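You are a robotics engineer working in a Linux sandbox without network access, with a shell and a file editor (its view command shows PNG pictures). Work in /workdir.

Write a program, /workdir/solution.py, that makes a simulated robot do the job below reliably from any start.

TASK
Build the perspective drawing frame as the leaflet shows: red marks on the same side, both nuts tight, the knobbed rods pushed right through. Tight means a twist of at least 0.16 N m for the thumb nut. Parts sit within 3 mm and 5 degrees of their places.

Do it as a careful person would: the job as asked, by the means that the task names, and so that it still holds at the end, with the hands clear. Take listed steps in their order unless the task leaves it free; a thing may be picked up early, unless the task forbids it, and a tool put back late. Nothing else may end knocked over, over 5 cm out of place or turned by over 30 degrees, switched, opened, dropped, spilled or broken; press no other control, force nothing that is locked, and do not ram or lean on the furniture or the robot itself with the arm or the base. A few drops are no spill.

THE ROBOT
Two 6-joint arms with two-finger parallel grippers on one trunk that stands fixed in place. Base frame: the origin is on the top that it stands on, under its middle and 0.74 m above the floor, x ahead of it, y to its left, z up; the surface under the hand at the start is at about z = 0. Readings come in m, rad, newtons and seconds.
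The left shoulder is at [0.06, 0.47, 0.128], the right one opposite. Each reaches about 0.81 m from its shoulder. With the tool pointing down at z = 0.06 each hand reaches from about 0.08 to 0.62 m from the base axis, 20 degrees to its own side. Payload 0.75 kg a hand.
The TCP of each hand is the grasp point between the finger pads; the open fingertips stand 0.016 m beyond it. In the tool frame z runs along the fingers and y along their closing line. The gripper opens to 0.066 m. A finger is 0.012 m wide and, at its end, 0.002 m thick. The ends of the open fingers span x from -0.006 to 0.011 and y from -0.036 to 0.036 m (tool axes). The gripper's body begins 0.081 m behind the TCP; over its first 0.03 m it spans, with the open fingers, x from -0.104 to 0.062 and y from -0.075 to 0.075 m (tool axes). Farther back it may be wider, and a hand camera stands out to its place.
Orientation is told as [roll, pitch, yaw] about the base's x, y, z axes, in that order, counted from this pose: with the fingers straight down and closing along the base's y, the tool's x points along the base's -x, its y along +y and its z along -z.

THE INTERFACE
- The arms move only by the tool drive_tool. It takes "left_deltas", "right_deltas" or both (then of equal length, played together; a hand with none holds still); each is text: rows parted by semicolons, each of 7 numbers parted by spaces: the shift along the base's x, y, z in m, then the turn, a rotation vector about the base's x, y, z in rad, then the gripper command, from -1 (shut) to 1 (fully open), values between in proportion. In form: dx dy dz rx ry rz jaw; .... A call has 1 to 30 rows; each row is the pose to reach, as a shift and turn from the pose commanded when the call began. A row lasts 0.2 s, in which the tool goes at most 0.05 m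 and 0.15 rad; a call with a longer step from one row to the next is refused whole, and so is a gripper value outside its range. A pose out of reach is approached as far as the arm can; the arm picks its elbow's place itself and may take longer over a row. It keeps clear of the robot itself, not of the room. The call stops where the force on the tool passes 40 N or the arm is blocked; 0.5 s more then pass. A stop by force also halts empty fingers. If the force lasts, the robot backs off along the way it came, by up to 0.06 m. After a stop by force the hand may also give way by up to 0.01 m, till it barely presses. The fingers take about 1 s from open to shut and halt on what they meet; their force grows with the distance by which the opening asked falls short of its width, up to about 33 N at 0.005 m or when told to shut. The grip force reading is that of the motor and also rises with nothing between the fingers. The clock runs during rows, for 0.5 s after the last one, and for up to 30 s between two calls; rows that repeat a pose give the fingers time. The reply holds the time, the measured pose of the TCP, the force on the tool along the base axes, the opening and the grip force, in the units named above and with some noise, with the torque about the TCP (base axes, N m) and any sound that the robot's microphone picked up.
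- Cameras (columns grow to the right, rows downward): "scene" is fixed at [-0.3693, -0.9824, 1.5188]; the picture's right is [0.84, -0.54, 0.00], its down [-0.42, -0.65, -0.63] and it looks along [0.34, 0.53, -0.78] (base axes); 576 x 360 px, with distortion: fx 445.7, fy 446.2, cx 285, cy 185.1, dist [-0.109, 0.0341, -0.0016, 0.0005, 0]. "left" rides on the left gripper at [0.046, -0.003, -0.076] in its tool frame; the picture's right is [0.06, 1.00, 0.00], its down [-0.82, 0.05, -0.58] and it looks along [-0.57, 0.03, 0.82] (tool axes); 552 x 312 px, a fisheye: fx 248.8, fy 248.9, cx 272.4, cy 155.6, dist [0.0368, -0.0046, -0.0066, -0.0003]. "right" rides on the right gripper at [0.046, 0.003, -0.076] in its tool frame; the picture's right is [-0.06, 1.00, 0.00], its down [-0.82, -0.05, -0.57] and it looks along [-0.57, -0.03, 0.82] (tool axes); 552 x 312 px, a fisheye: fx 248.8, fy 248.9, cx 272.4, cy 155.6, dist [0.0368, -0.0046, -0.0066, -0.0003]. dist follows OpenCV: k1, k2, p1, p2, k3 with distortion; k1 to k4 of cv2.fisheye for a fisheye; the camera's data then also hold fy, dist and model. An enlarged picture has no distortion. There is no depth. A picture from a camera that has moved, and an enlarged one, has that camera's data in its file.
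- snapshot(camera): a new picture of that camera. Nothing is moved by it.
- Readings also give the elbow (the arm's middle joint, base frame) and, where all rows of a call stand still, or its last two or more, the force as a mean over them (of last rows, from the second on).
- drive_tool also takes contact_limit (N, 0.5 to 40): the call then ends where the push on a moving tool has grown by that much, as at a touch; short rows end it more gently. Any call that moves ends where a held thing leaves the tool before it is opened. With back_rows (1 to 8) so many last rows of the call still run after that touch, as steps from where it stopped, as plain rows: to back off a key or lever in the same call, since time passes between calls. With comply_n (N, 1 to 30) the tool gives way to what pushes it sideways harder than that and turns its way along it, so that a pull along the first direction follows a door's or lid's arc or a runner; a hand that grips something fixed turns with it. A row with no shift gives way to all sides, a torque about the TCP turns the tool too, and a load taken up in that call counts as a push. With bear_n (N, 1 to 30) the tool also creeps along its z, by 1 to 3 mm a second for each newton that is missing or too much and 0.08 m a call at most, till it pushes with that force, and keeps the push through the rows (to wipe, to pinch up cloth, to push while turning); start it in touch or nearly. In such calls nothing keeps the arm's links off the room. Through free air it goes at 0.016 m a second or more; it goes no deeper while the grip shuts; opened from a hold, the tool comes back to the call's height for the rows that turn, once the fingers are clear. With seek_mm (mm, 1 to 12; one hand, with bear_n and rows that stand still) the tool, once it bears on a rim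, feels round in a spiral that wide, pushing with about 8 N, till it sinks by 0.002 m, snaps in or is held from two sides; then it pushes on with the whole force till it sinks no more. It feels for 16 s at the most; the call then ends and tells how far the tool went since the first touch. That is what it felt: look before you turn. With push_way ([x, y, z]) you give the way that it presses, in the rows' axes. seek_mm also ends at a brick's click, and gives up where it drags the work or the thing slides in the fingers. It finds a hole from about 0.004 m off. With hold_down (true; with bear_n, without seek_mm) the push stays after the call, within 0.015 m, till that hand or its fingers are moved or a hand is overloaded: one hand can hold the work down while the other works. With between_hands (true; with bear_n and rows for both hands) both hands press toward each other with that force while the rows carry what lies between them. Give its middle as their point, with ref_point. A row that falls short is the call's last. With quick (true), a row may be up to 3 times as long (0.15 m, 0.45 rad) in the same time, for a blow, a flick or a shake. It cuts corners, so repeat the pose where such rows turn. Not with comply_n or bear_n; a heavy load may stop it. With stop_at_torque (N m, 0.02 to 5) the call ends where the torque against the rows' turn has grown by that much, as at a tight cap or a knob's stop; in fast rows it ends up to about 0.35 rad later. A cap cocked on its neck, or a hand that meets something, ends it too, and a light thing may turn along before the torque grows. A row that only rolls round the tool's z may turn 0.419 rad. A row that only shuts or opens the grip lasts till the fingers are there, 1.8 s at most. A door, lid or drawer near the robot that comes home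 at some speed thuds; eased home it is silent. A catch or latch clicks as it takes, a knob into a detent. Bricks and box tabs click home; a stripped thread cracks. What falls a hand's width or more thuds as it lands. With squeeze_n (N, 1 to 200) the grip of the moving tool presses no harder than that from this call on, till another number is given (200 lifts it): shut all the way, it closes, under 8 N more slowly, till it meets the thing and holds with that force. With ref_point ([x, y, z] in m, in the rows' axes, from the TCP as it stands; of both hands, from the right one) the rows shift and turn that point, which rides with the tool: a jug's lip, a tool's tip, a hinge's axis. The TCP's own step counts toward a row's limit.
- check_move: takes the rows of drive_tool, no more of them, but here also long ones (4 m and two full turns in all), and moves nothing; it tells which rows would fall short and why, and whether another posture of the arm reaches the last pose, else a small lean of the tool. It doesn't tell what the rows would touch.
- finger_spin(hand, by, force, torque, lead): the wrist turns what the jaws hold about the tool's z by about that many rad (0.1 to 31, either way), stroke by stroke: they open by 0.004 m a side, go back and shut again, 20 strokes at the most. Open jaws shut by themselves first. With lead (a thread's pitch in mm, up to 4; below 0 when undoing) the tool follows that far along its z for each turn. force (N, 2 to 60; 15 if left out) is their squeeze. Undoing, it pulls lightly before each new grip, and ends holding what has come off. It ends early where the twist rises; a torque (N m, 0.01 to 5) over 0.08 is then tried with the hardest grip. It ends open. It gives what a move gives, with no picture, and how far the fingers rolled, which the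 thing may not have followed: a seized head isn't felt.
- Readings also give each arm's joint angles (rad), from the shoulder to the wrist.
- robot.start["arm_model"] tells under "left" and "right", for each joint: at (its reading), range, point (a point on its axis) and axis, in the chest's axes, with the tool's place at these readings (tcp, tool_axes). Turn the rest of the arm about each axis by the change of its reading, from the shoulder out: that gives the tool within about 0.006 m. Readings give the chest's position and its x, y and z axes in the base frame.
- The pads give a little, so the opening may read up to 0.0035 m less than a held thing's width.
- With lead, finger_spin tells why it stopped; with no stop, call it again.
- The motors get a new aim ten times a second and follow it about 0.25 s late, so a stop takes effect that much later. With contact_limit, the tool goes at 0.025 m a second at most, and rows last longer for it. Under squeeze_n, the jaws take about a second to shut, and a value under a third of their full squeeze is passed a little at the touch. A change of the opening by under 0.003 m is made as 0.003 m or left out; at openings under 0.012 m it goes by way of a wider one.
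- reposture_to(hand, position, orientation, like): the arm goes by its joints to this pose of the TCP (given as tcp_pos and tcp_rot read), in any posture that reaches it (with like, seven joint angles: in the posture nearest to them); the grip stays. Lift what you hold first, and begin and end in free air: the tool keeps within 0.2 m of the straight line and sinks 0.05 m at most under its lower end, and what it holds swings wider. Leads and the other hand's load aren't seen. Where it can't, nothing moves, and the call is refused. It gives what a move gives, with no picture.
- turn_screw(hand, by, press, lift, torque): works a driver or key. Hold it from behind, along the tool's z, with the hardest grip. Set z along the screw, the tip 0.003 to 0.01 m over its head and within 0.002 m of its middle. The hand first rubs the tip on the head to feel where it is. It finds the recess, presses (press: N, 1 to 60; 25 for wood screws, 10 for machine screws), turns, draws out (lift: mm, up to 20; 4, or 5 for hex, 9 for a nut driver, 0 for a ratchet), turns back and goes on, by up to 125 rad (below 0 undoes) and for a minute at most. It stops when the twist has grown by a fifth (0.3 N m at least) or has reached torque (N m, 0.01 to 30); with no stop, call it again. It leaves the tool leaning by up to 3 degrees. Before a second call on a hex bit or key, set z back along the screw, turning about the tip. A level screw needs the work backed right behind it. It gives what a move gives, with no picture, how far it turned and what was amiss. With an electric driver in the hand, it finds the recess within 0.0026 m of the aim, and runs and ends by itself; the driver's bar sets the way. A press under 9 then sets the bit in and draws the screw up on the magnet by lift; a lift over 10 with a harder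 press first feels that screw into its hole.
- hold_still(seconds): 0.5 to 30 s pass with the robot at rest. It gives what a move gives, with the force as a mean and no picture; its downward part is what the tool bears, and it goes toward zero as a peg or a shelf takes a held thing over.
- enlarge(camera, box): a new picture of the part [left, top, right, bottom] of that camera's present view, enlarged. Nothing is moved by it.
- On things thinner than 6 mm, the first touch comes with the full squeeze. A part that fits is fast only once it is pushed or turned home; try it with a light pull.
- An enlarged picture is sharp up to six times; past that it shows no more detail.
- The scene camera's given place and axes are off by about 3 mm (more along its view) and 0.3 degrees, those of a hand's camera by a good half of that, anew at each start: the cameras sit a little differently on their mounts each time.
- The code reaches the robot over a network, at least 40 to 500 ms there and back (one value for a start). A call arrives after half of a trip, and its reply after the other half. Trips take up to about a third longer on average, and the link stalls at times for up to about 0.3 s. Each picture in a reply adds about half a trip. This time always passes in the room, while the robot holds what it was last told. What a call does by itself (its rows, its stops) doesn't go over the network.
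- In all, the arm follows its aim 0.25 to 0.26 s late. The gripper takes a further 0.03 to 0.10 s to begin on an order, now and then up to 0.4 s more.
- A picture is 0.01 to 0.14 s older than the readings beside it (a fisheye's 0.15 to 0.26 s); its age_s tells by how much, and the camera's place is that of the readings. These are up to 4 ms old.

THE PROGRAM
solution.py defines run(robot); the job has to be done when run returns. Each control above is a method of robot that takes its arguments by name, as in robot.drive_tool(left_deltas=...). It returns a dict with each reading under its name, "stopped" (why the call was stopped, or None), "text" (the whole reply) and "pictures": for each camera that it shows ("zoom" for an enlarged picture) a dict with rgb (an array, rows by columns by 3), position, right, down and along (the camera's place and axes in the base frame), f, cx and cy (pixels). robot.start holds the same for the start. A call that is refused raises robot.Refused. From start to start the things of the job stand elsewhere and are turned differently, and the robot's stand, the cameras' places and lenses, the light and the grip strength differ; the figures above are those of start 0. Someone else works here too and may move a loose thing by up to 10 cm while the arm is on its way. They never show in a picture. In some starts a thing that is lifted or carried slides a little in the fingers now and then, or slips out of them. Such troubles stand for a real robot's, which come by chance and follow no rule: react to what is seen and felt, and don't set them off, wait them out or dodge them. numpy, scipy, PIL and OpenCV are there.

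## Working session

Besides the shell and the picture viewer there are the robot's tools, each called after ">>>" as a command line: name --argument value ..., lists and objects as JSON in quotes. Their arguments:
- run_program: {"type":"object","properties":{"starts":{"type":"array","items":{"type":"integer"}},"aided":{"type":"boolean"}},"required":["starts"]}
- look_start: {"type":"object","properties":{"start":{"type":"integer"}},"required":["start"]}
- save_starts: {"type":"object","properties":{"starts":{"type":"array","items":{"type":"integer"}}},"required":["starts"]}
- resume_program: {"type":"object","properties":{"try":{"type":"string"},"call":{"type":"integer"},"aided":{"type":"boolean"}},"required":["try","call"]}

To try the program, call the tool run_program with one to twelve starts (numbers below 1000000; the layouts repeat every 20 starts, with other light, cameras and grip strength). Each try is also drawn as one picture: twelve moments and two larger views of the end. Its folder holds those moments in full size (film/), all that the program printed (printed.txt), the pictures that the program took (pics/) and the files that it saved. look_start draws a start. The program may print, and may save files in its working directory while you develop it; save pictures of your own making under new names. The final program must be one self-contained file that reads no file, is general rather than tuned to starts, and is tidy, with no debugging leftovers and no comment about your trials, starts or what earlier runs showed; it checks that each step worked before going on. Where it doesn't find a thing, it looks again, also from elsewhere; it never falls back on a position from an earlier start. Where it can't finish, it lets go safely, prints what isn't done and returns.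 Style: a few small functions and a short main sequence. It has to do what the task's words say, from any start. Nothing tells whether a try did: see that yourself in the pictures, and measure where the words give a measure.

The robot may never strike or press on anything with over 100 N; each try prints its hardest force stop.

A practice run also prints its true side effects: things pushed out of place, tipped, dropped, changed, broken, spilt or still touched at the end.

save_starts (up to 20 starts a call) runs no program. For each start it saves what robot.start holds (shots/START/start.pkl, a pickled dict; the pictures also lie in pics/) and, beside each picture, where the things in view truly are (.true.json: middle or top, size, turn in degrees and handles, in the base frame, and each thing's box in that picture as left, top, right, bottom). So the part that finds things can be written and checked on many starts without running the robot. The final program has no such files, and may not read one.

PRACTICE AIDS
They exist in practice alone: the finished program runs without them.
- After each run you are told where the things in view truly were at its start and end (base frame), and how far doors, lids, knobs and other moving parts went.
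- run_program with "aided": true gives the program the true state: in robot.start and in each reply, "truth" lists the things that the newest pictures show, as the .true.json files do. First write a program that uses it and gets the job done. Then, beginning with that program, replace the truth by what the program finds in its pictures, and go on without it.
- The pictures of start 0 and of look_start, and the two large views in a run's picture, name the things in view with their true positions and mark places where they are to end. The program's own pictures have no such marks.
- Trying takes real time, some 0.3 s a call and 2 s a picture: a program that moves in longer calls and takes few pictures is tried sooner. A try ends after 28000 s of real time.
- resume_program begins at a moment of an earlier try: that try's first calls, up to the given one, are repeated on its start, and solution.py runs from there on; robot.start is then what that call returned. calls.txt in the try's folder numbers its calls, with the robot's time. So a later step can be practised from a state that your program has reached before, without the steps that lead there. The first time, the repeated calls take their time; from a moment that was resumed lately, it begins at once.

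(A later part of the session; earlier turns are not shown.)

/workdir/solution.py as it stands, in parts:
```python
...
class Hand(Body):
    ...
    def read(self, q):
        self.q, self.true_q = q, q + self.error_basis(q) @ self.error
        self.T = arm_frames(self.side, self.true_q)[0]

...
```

View /workdir/v/seq473.png

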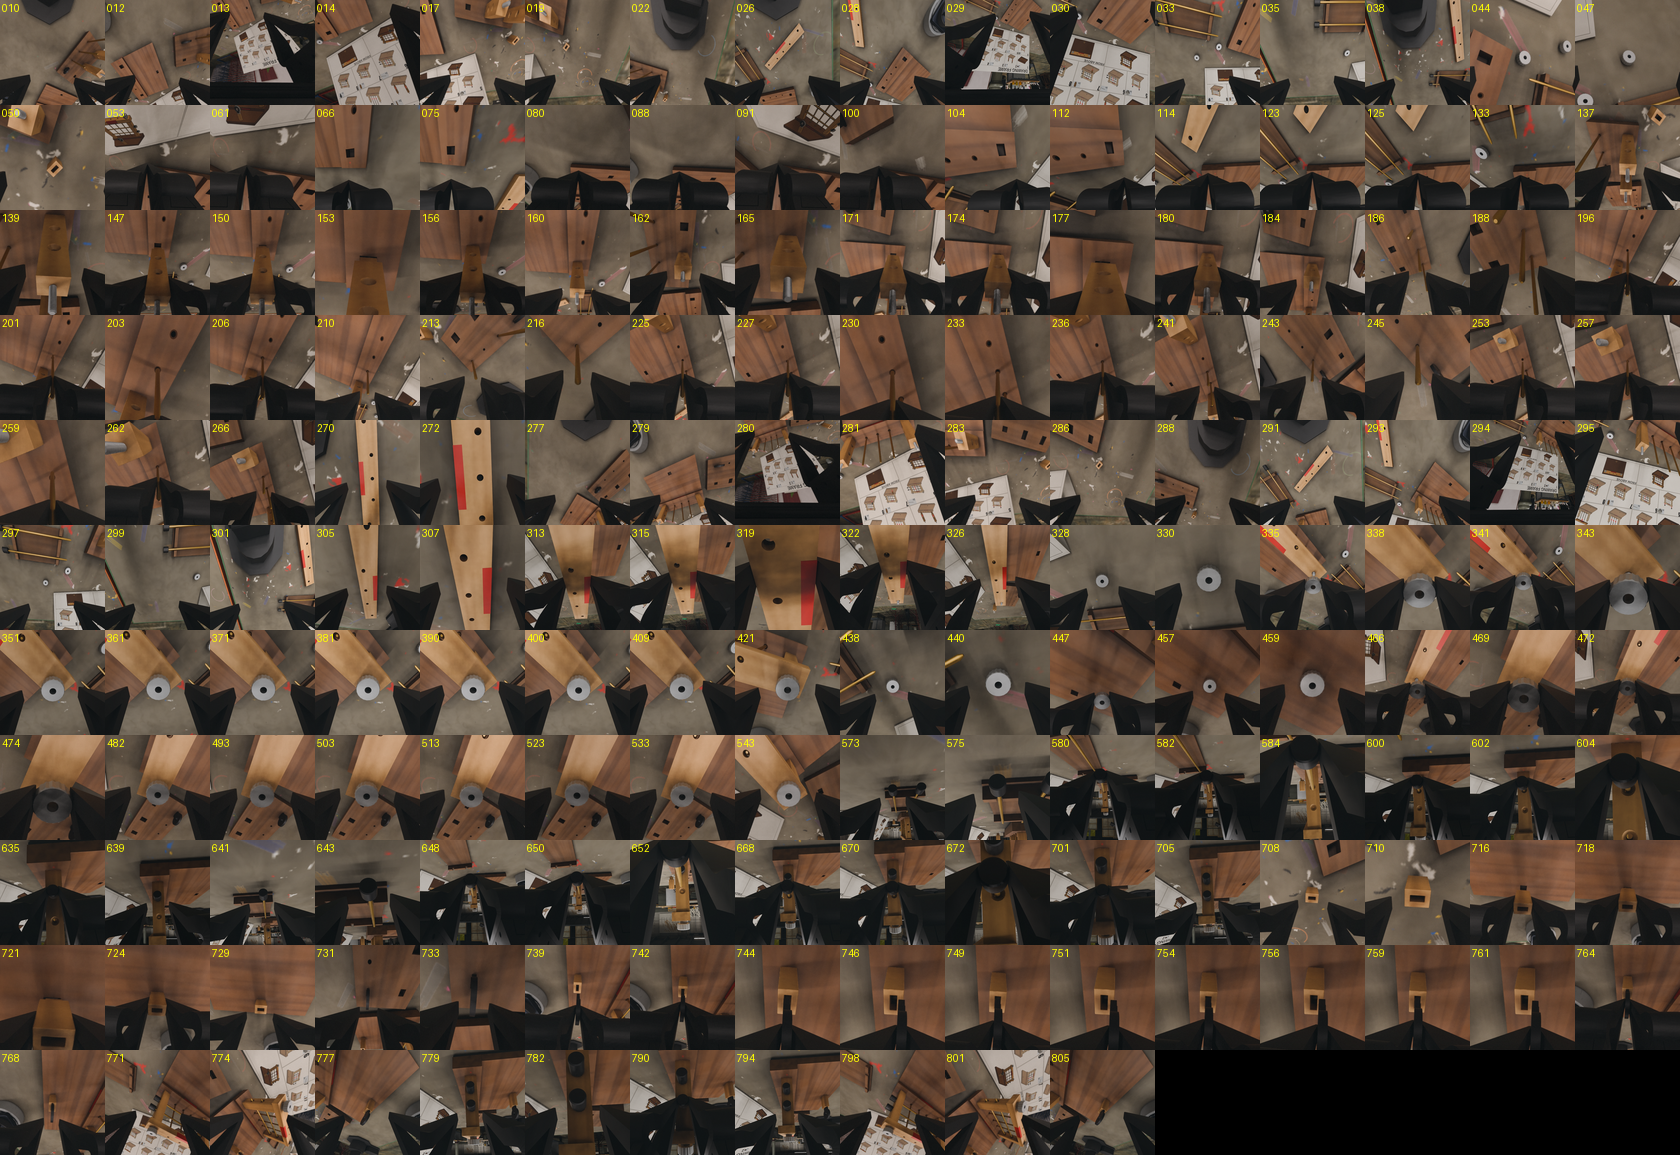

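View /workdir/v/seq468.png

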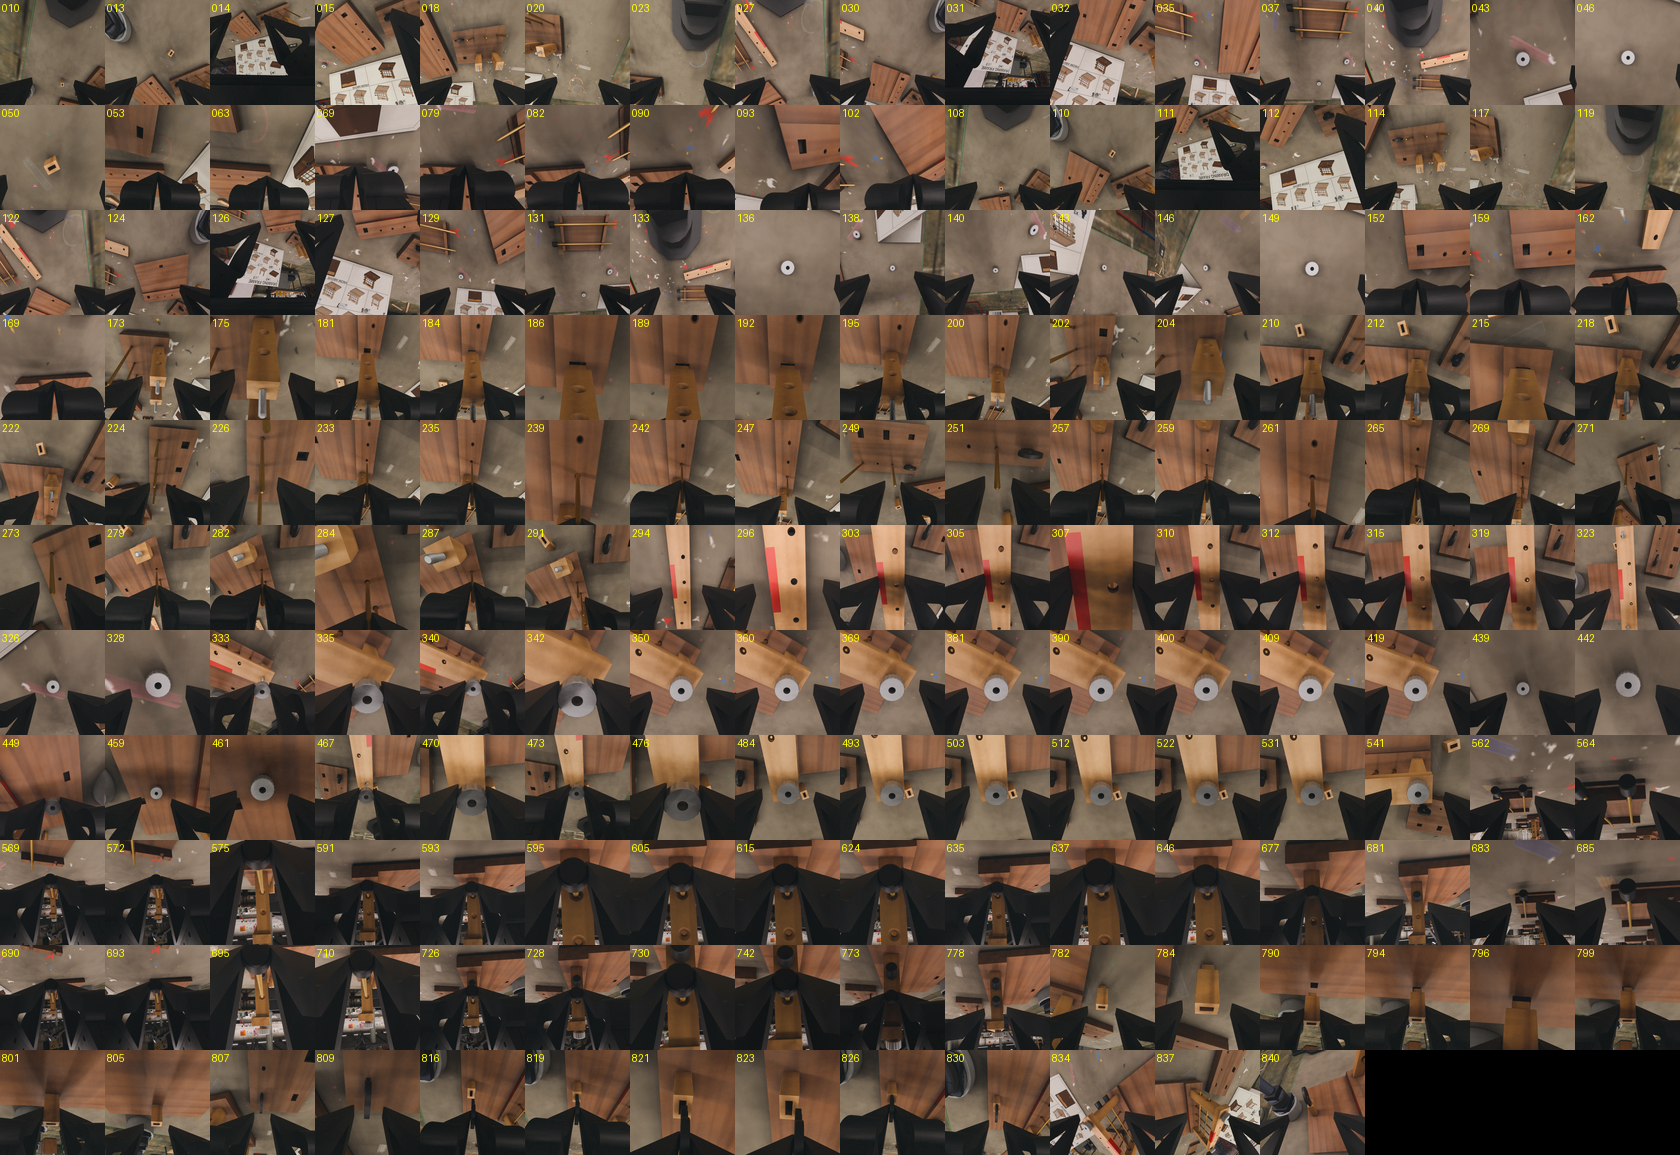

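View /workdir/v/seq465.png

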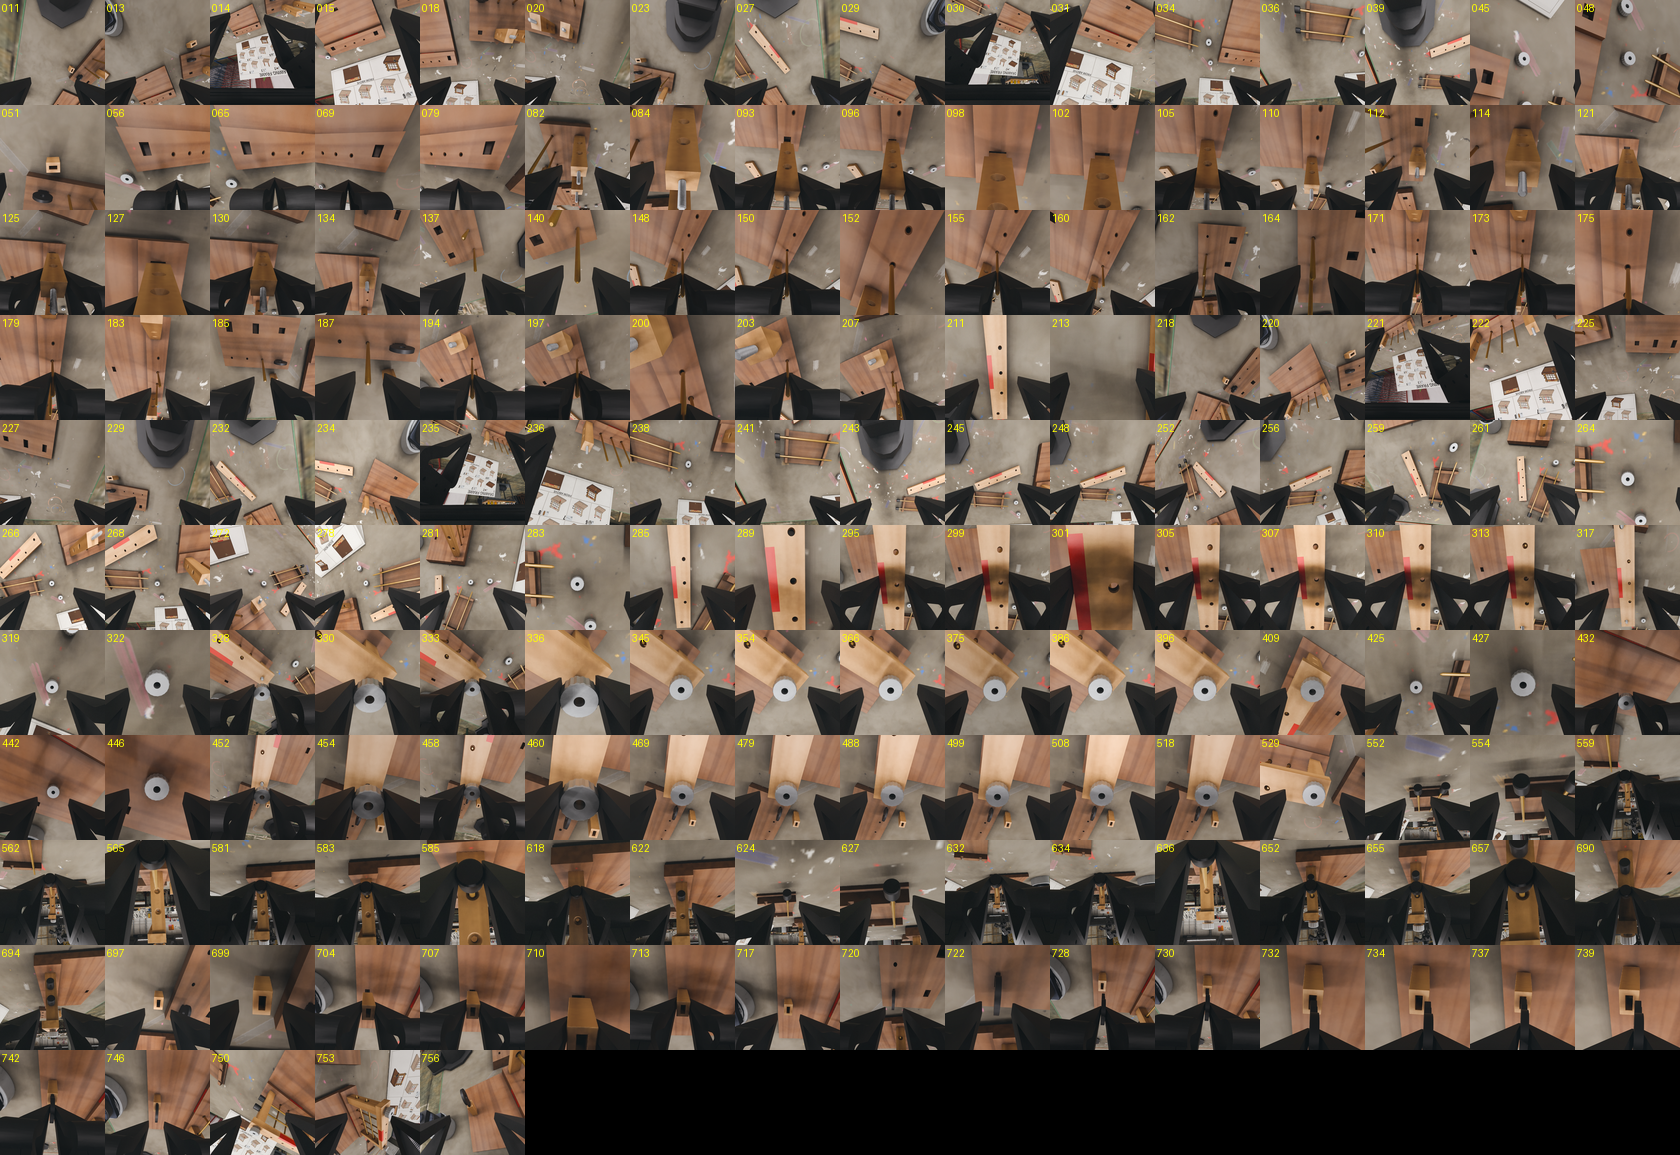

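View /workdir/v/seq470.png

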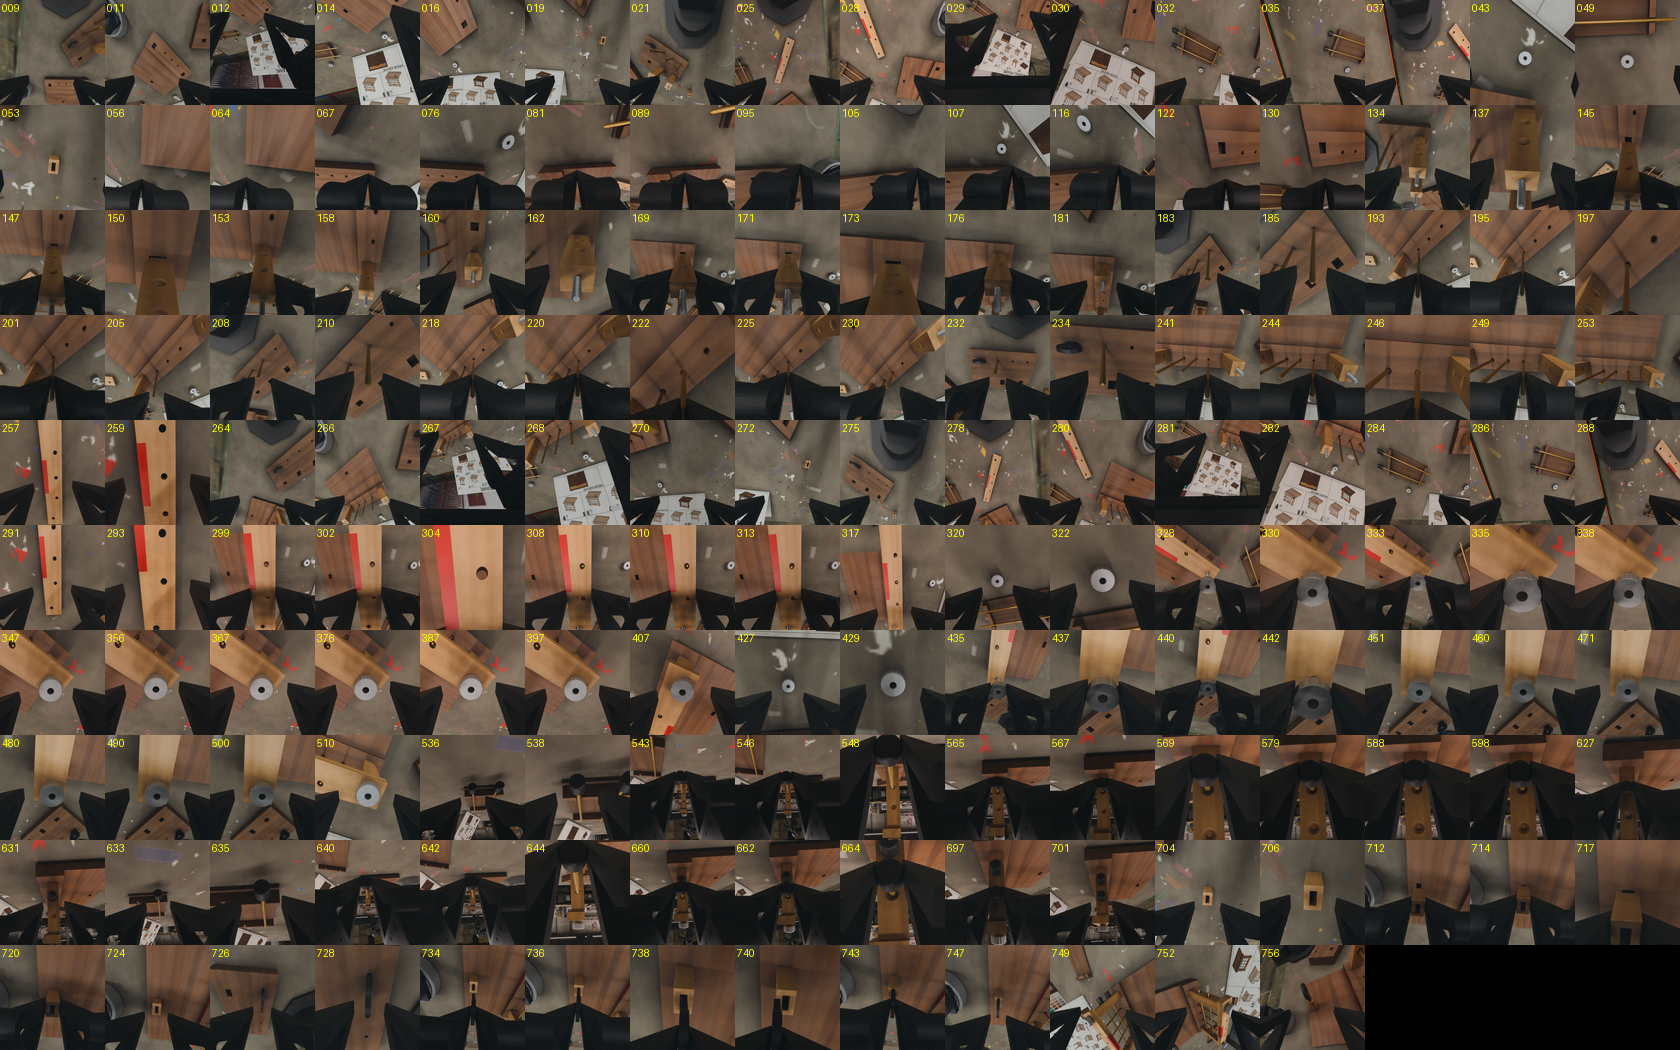

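View /workdir/v/seq472.png

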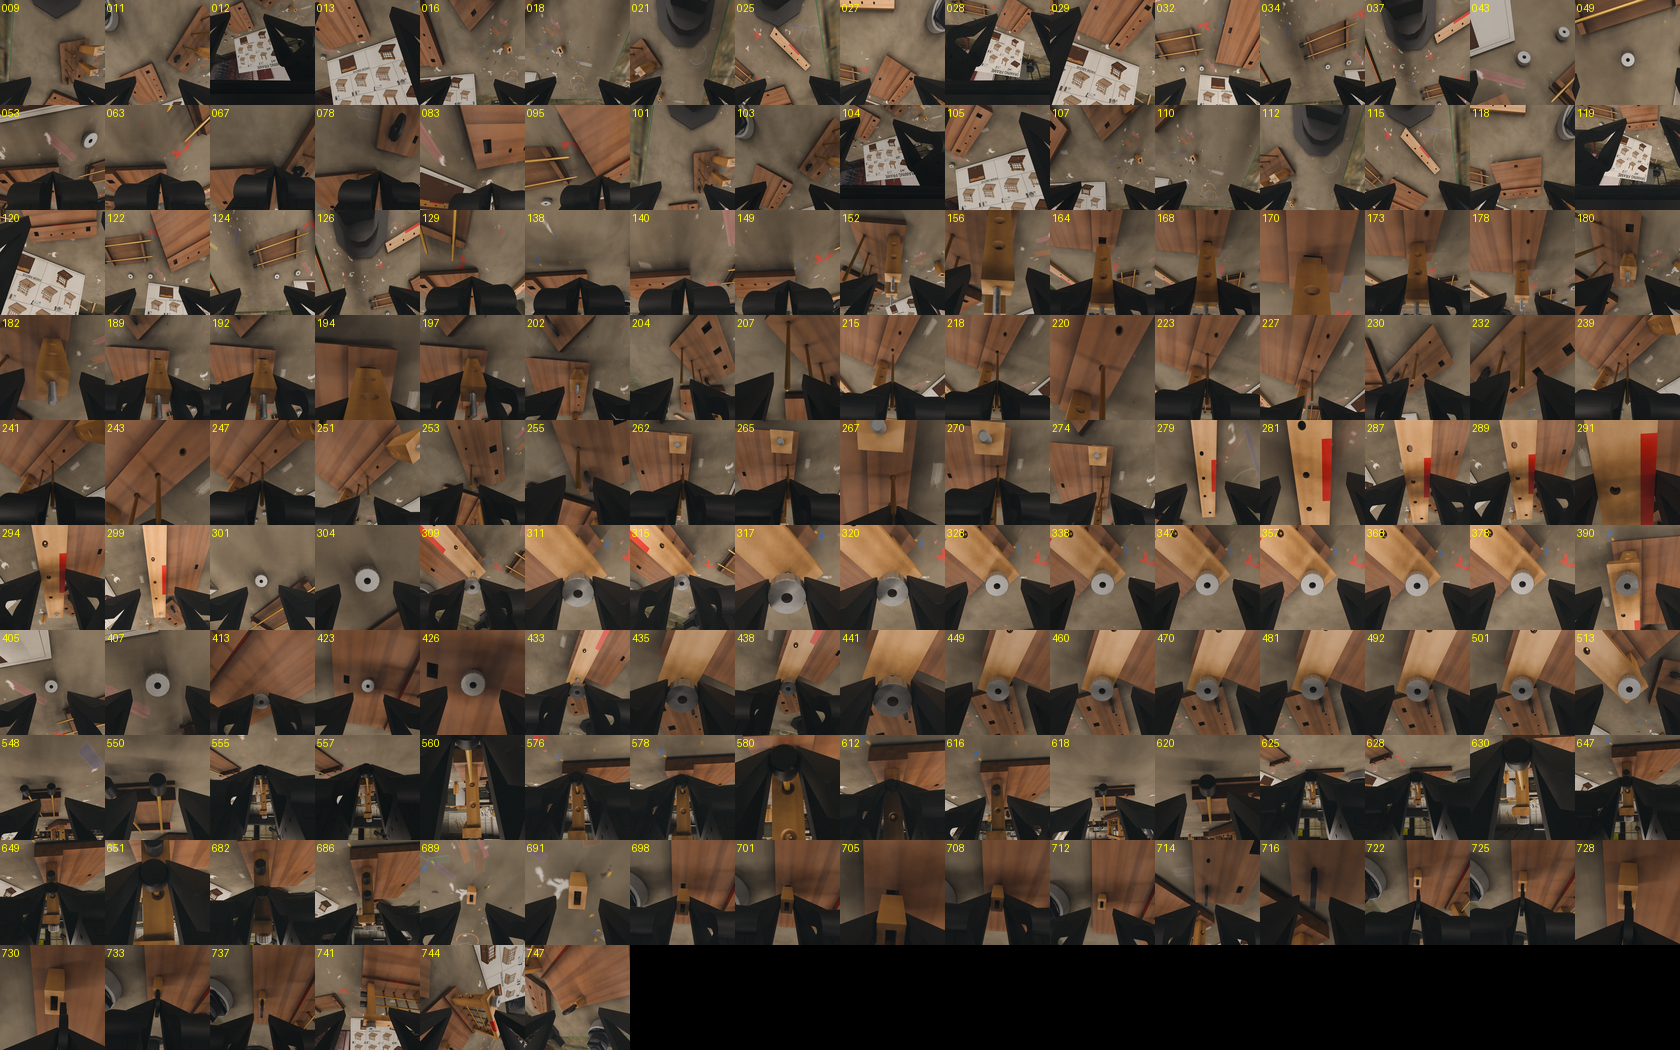

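View /workdir/v/seq467.png

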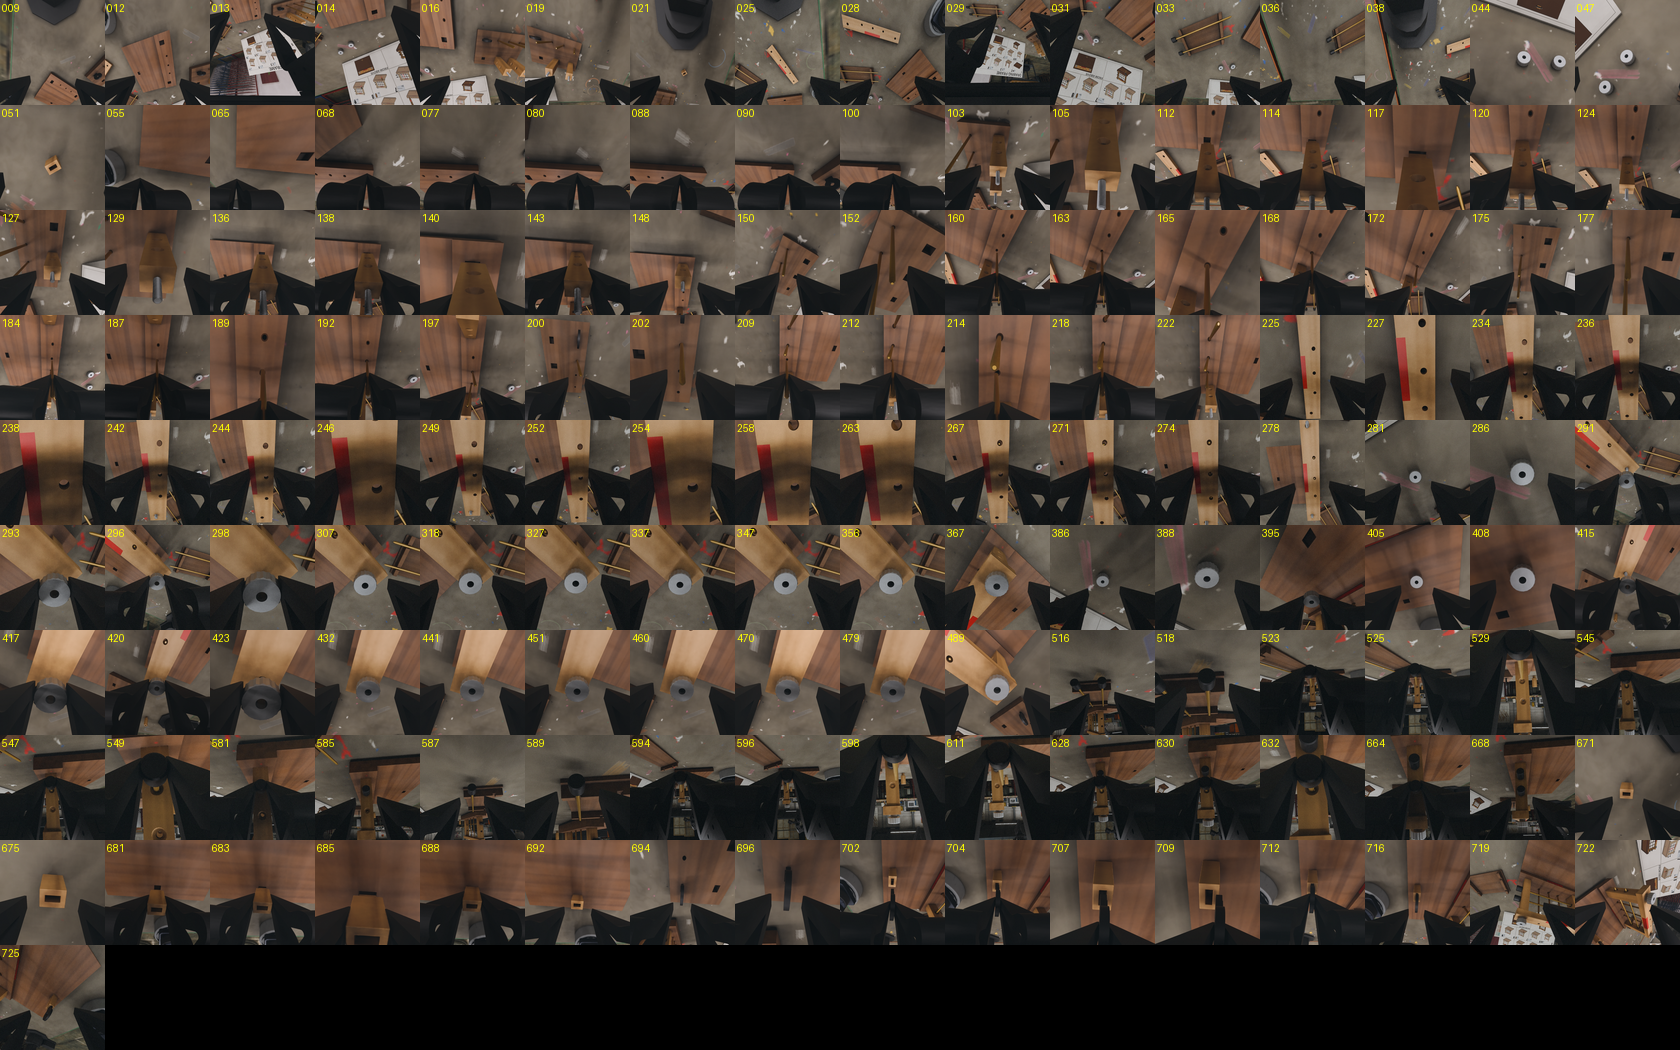

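View /workdir/v/seq464.png

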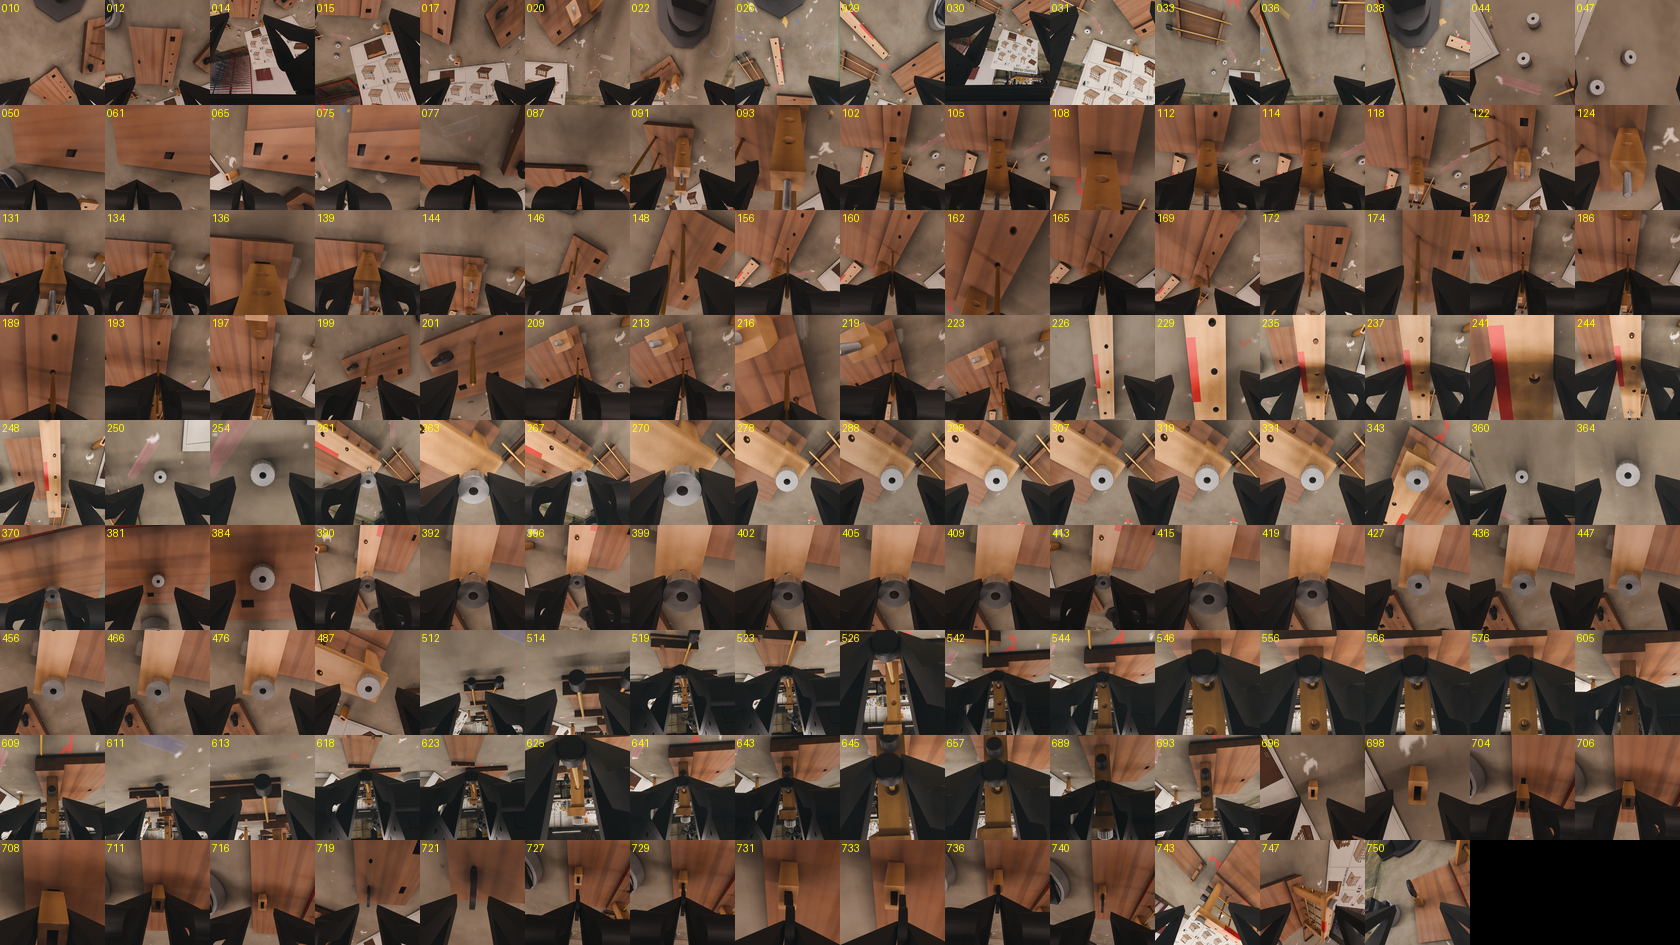

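View /workdir/v/seq466.png

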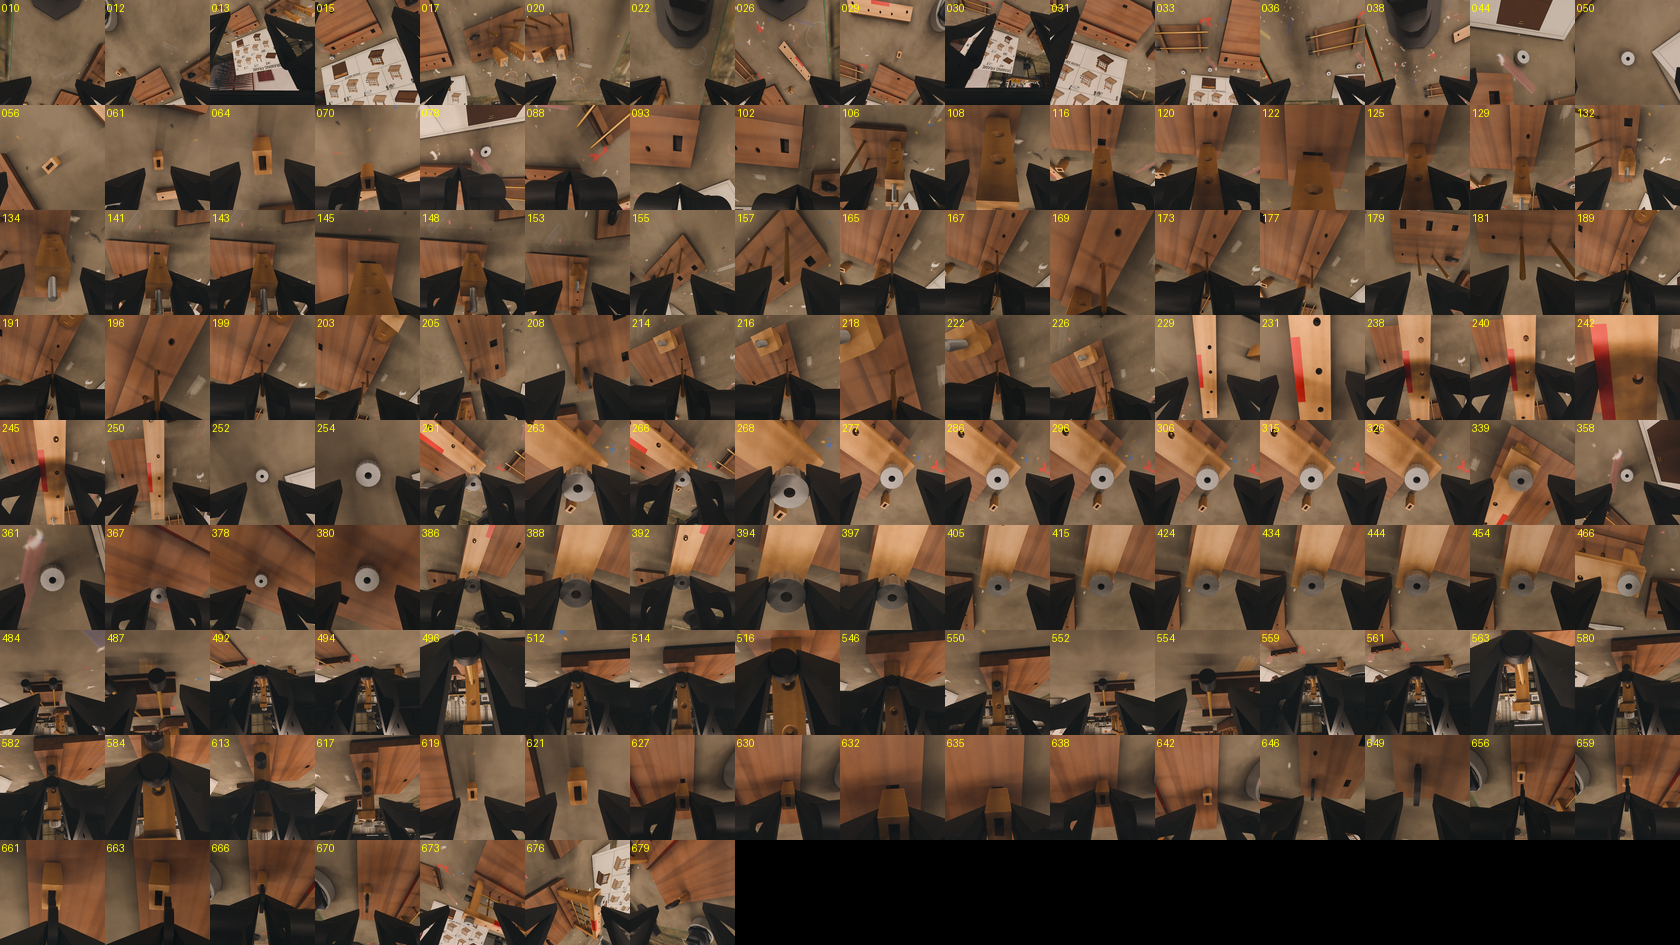

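View /workdir/v/seq469.png

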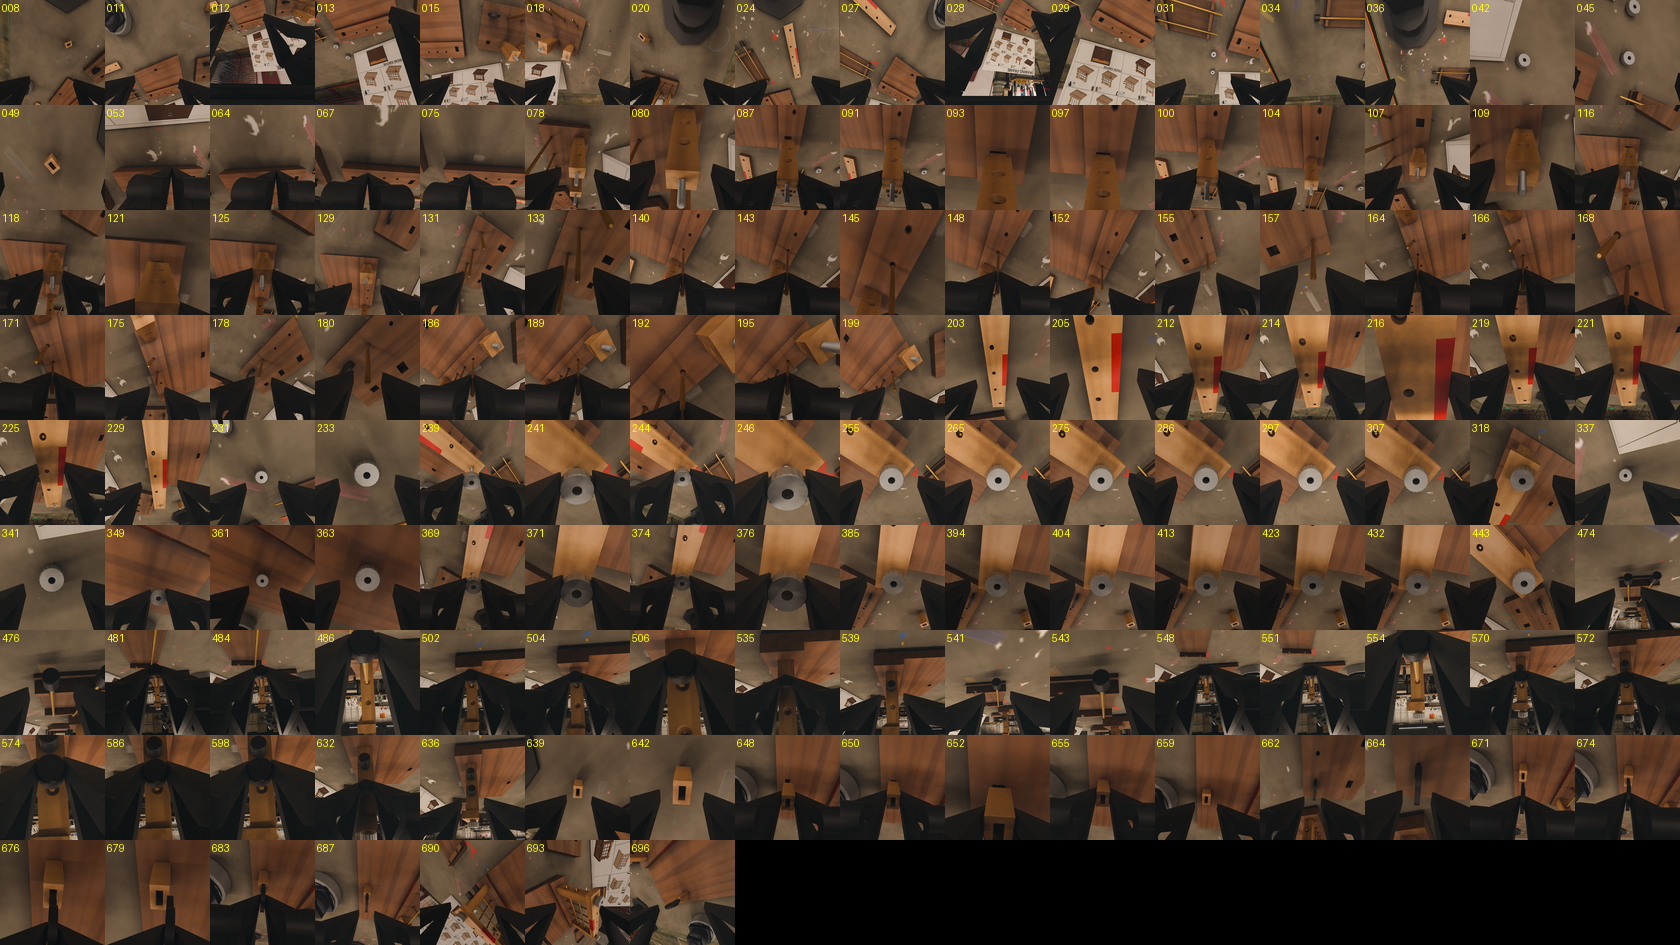

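View /workdir/v/seq471.png

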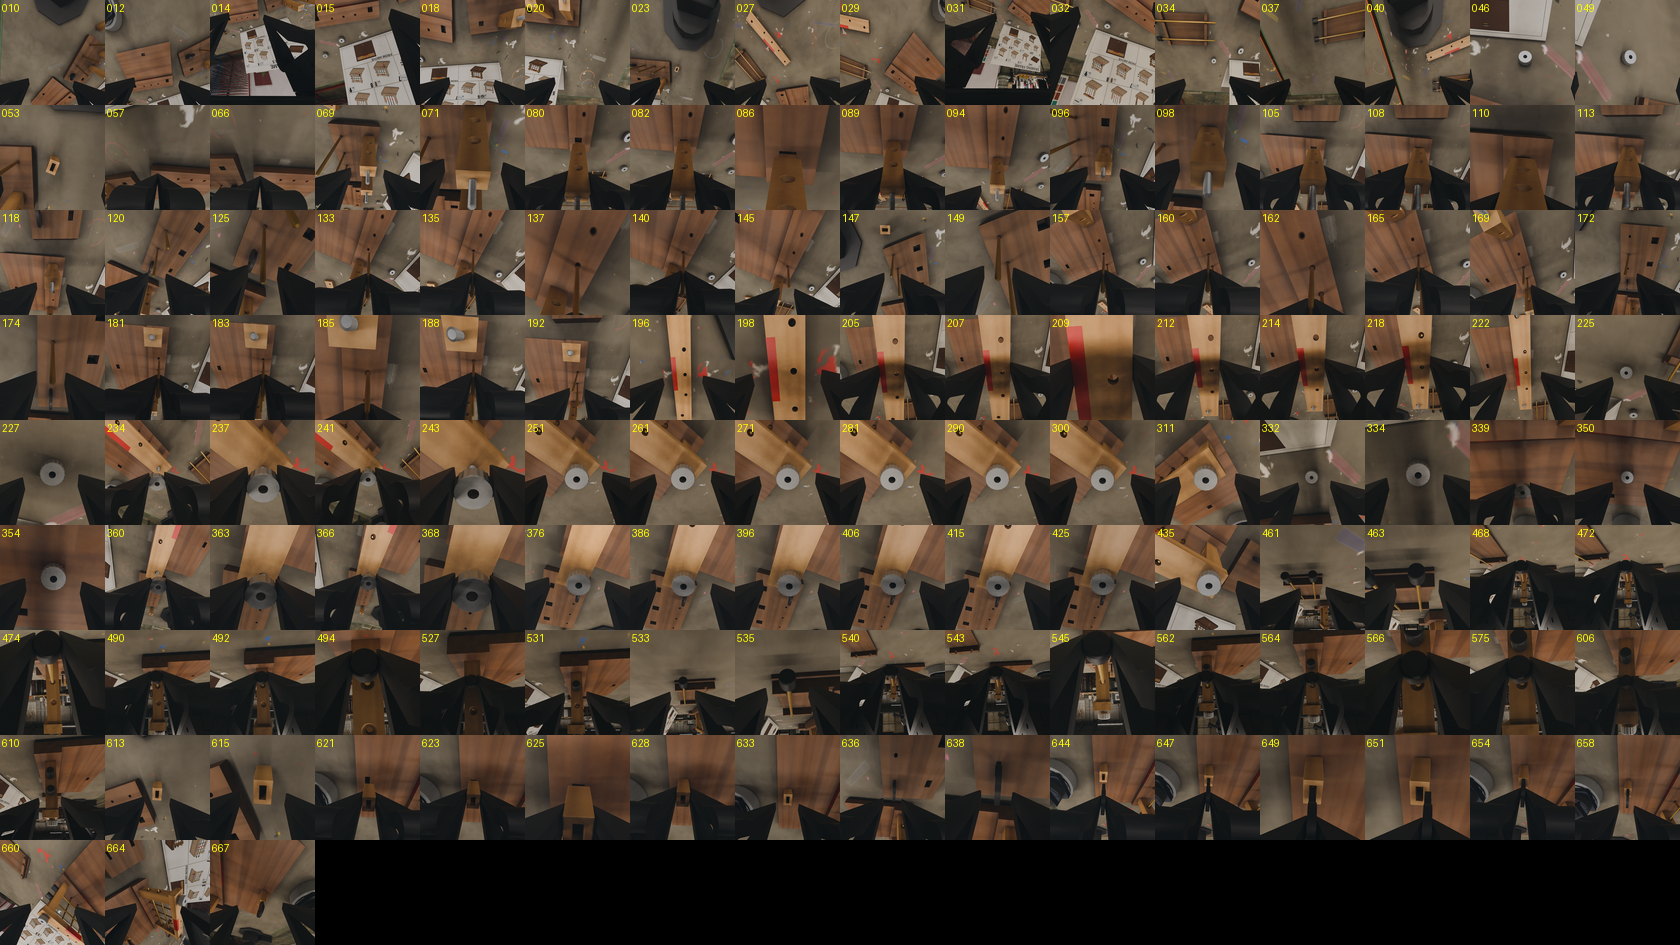

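```bash
cd /workdir; cmp solution.py keep/solution_054.py && cmp solution.py runs/055_start473/solution.py && echo "final file = tested file"; grep -n -E "open\(|pickle|truth|np\.load|imread|imwrite" solution.py; python3 -c "import ast;ast.parse(open('solution.py').read());print('parses')"
```

```text
final file = tested file
parses
```

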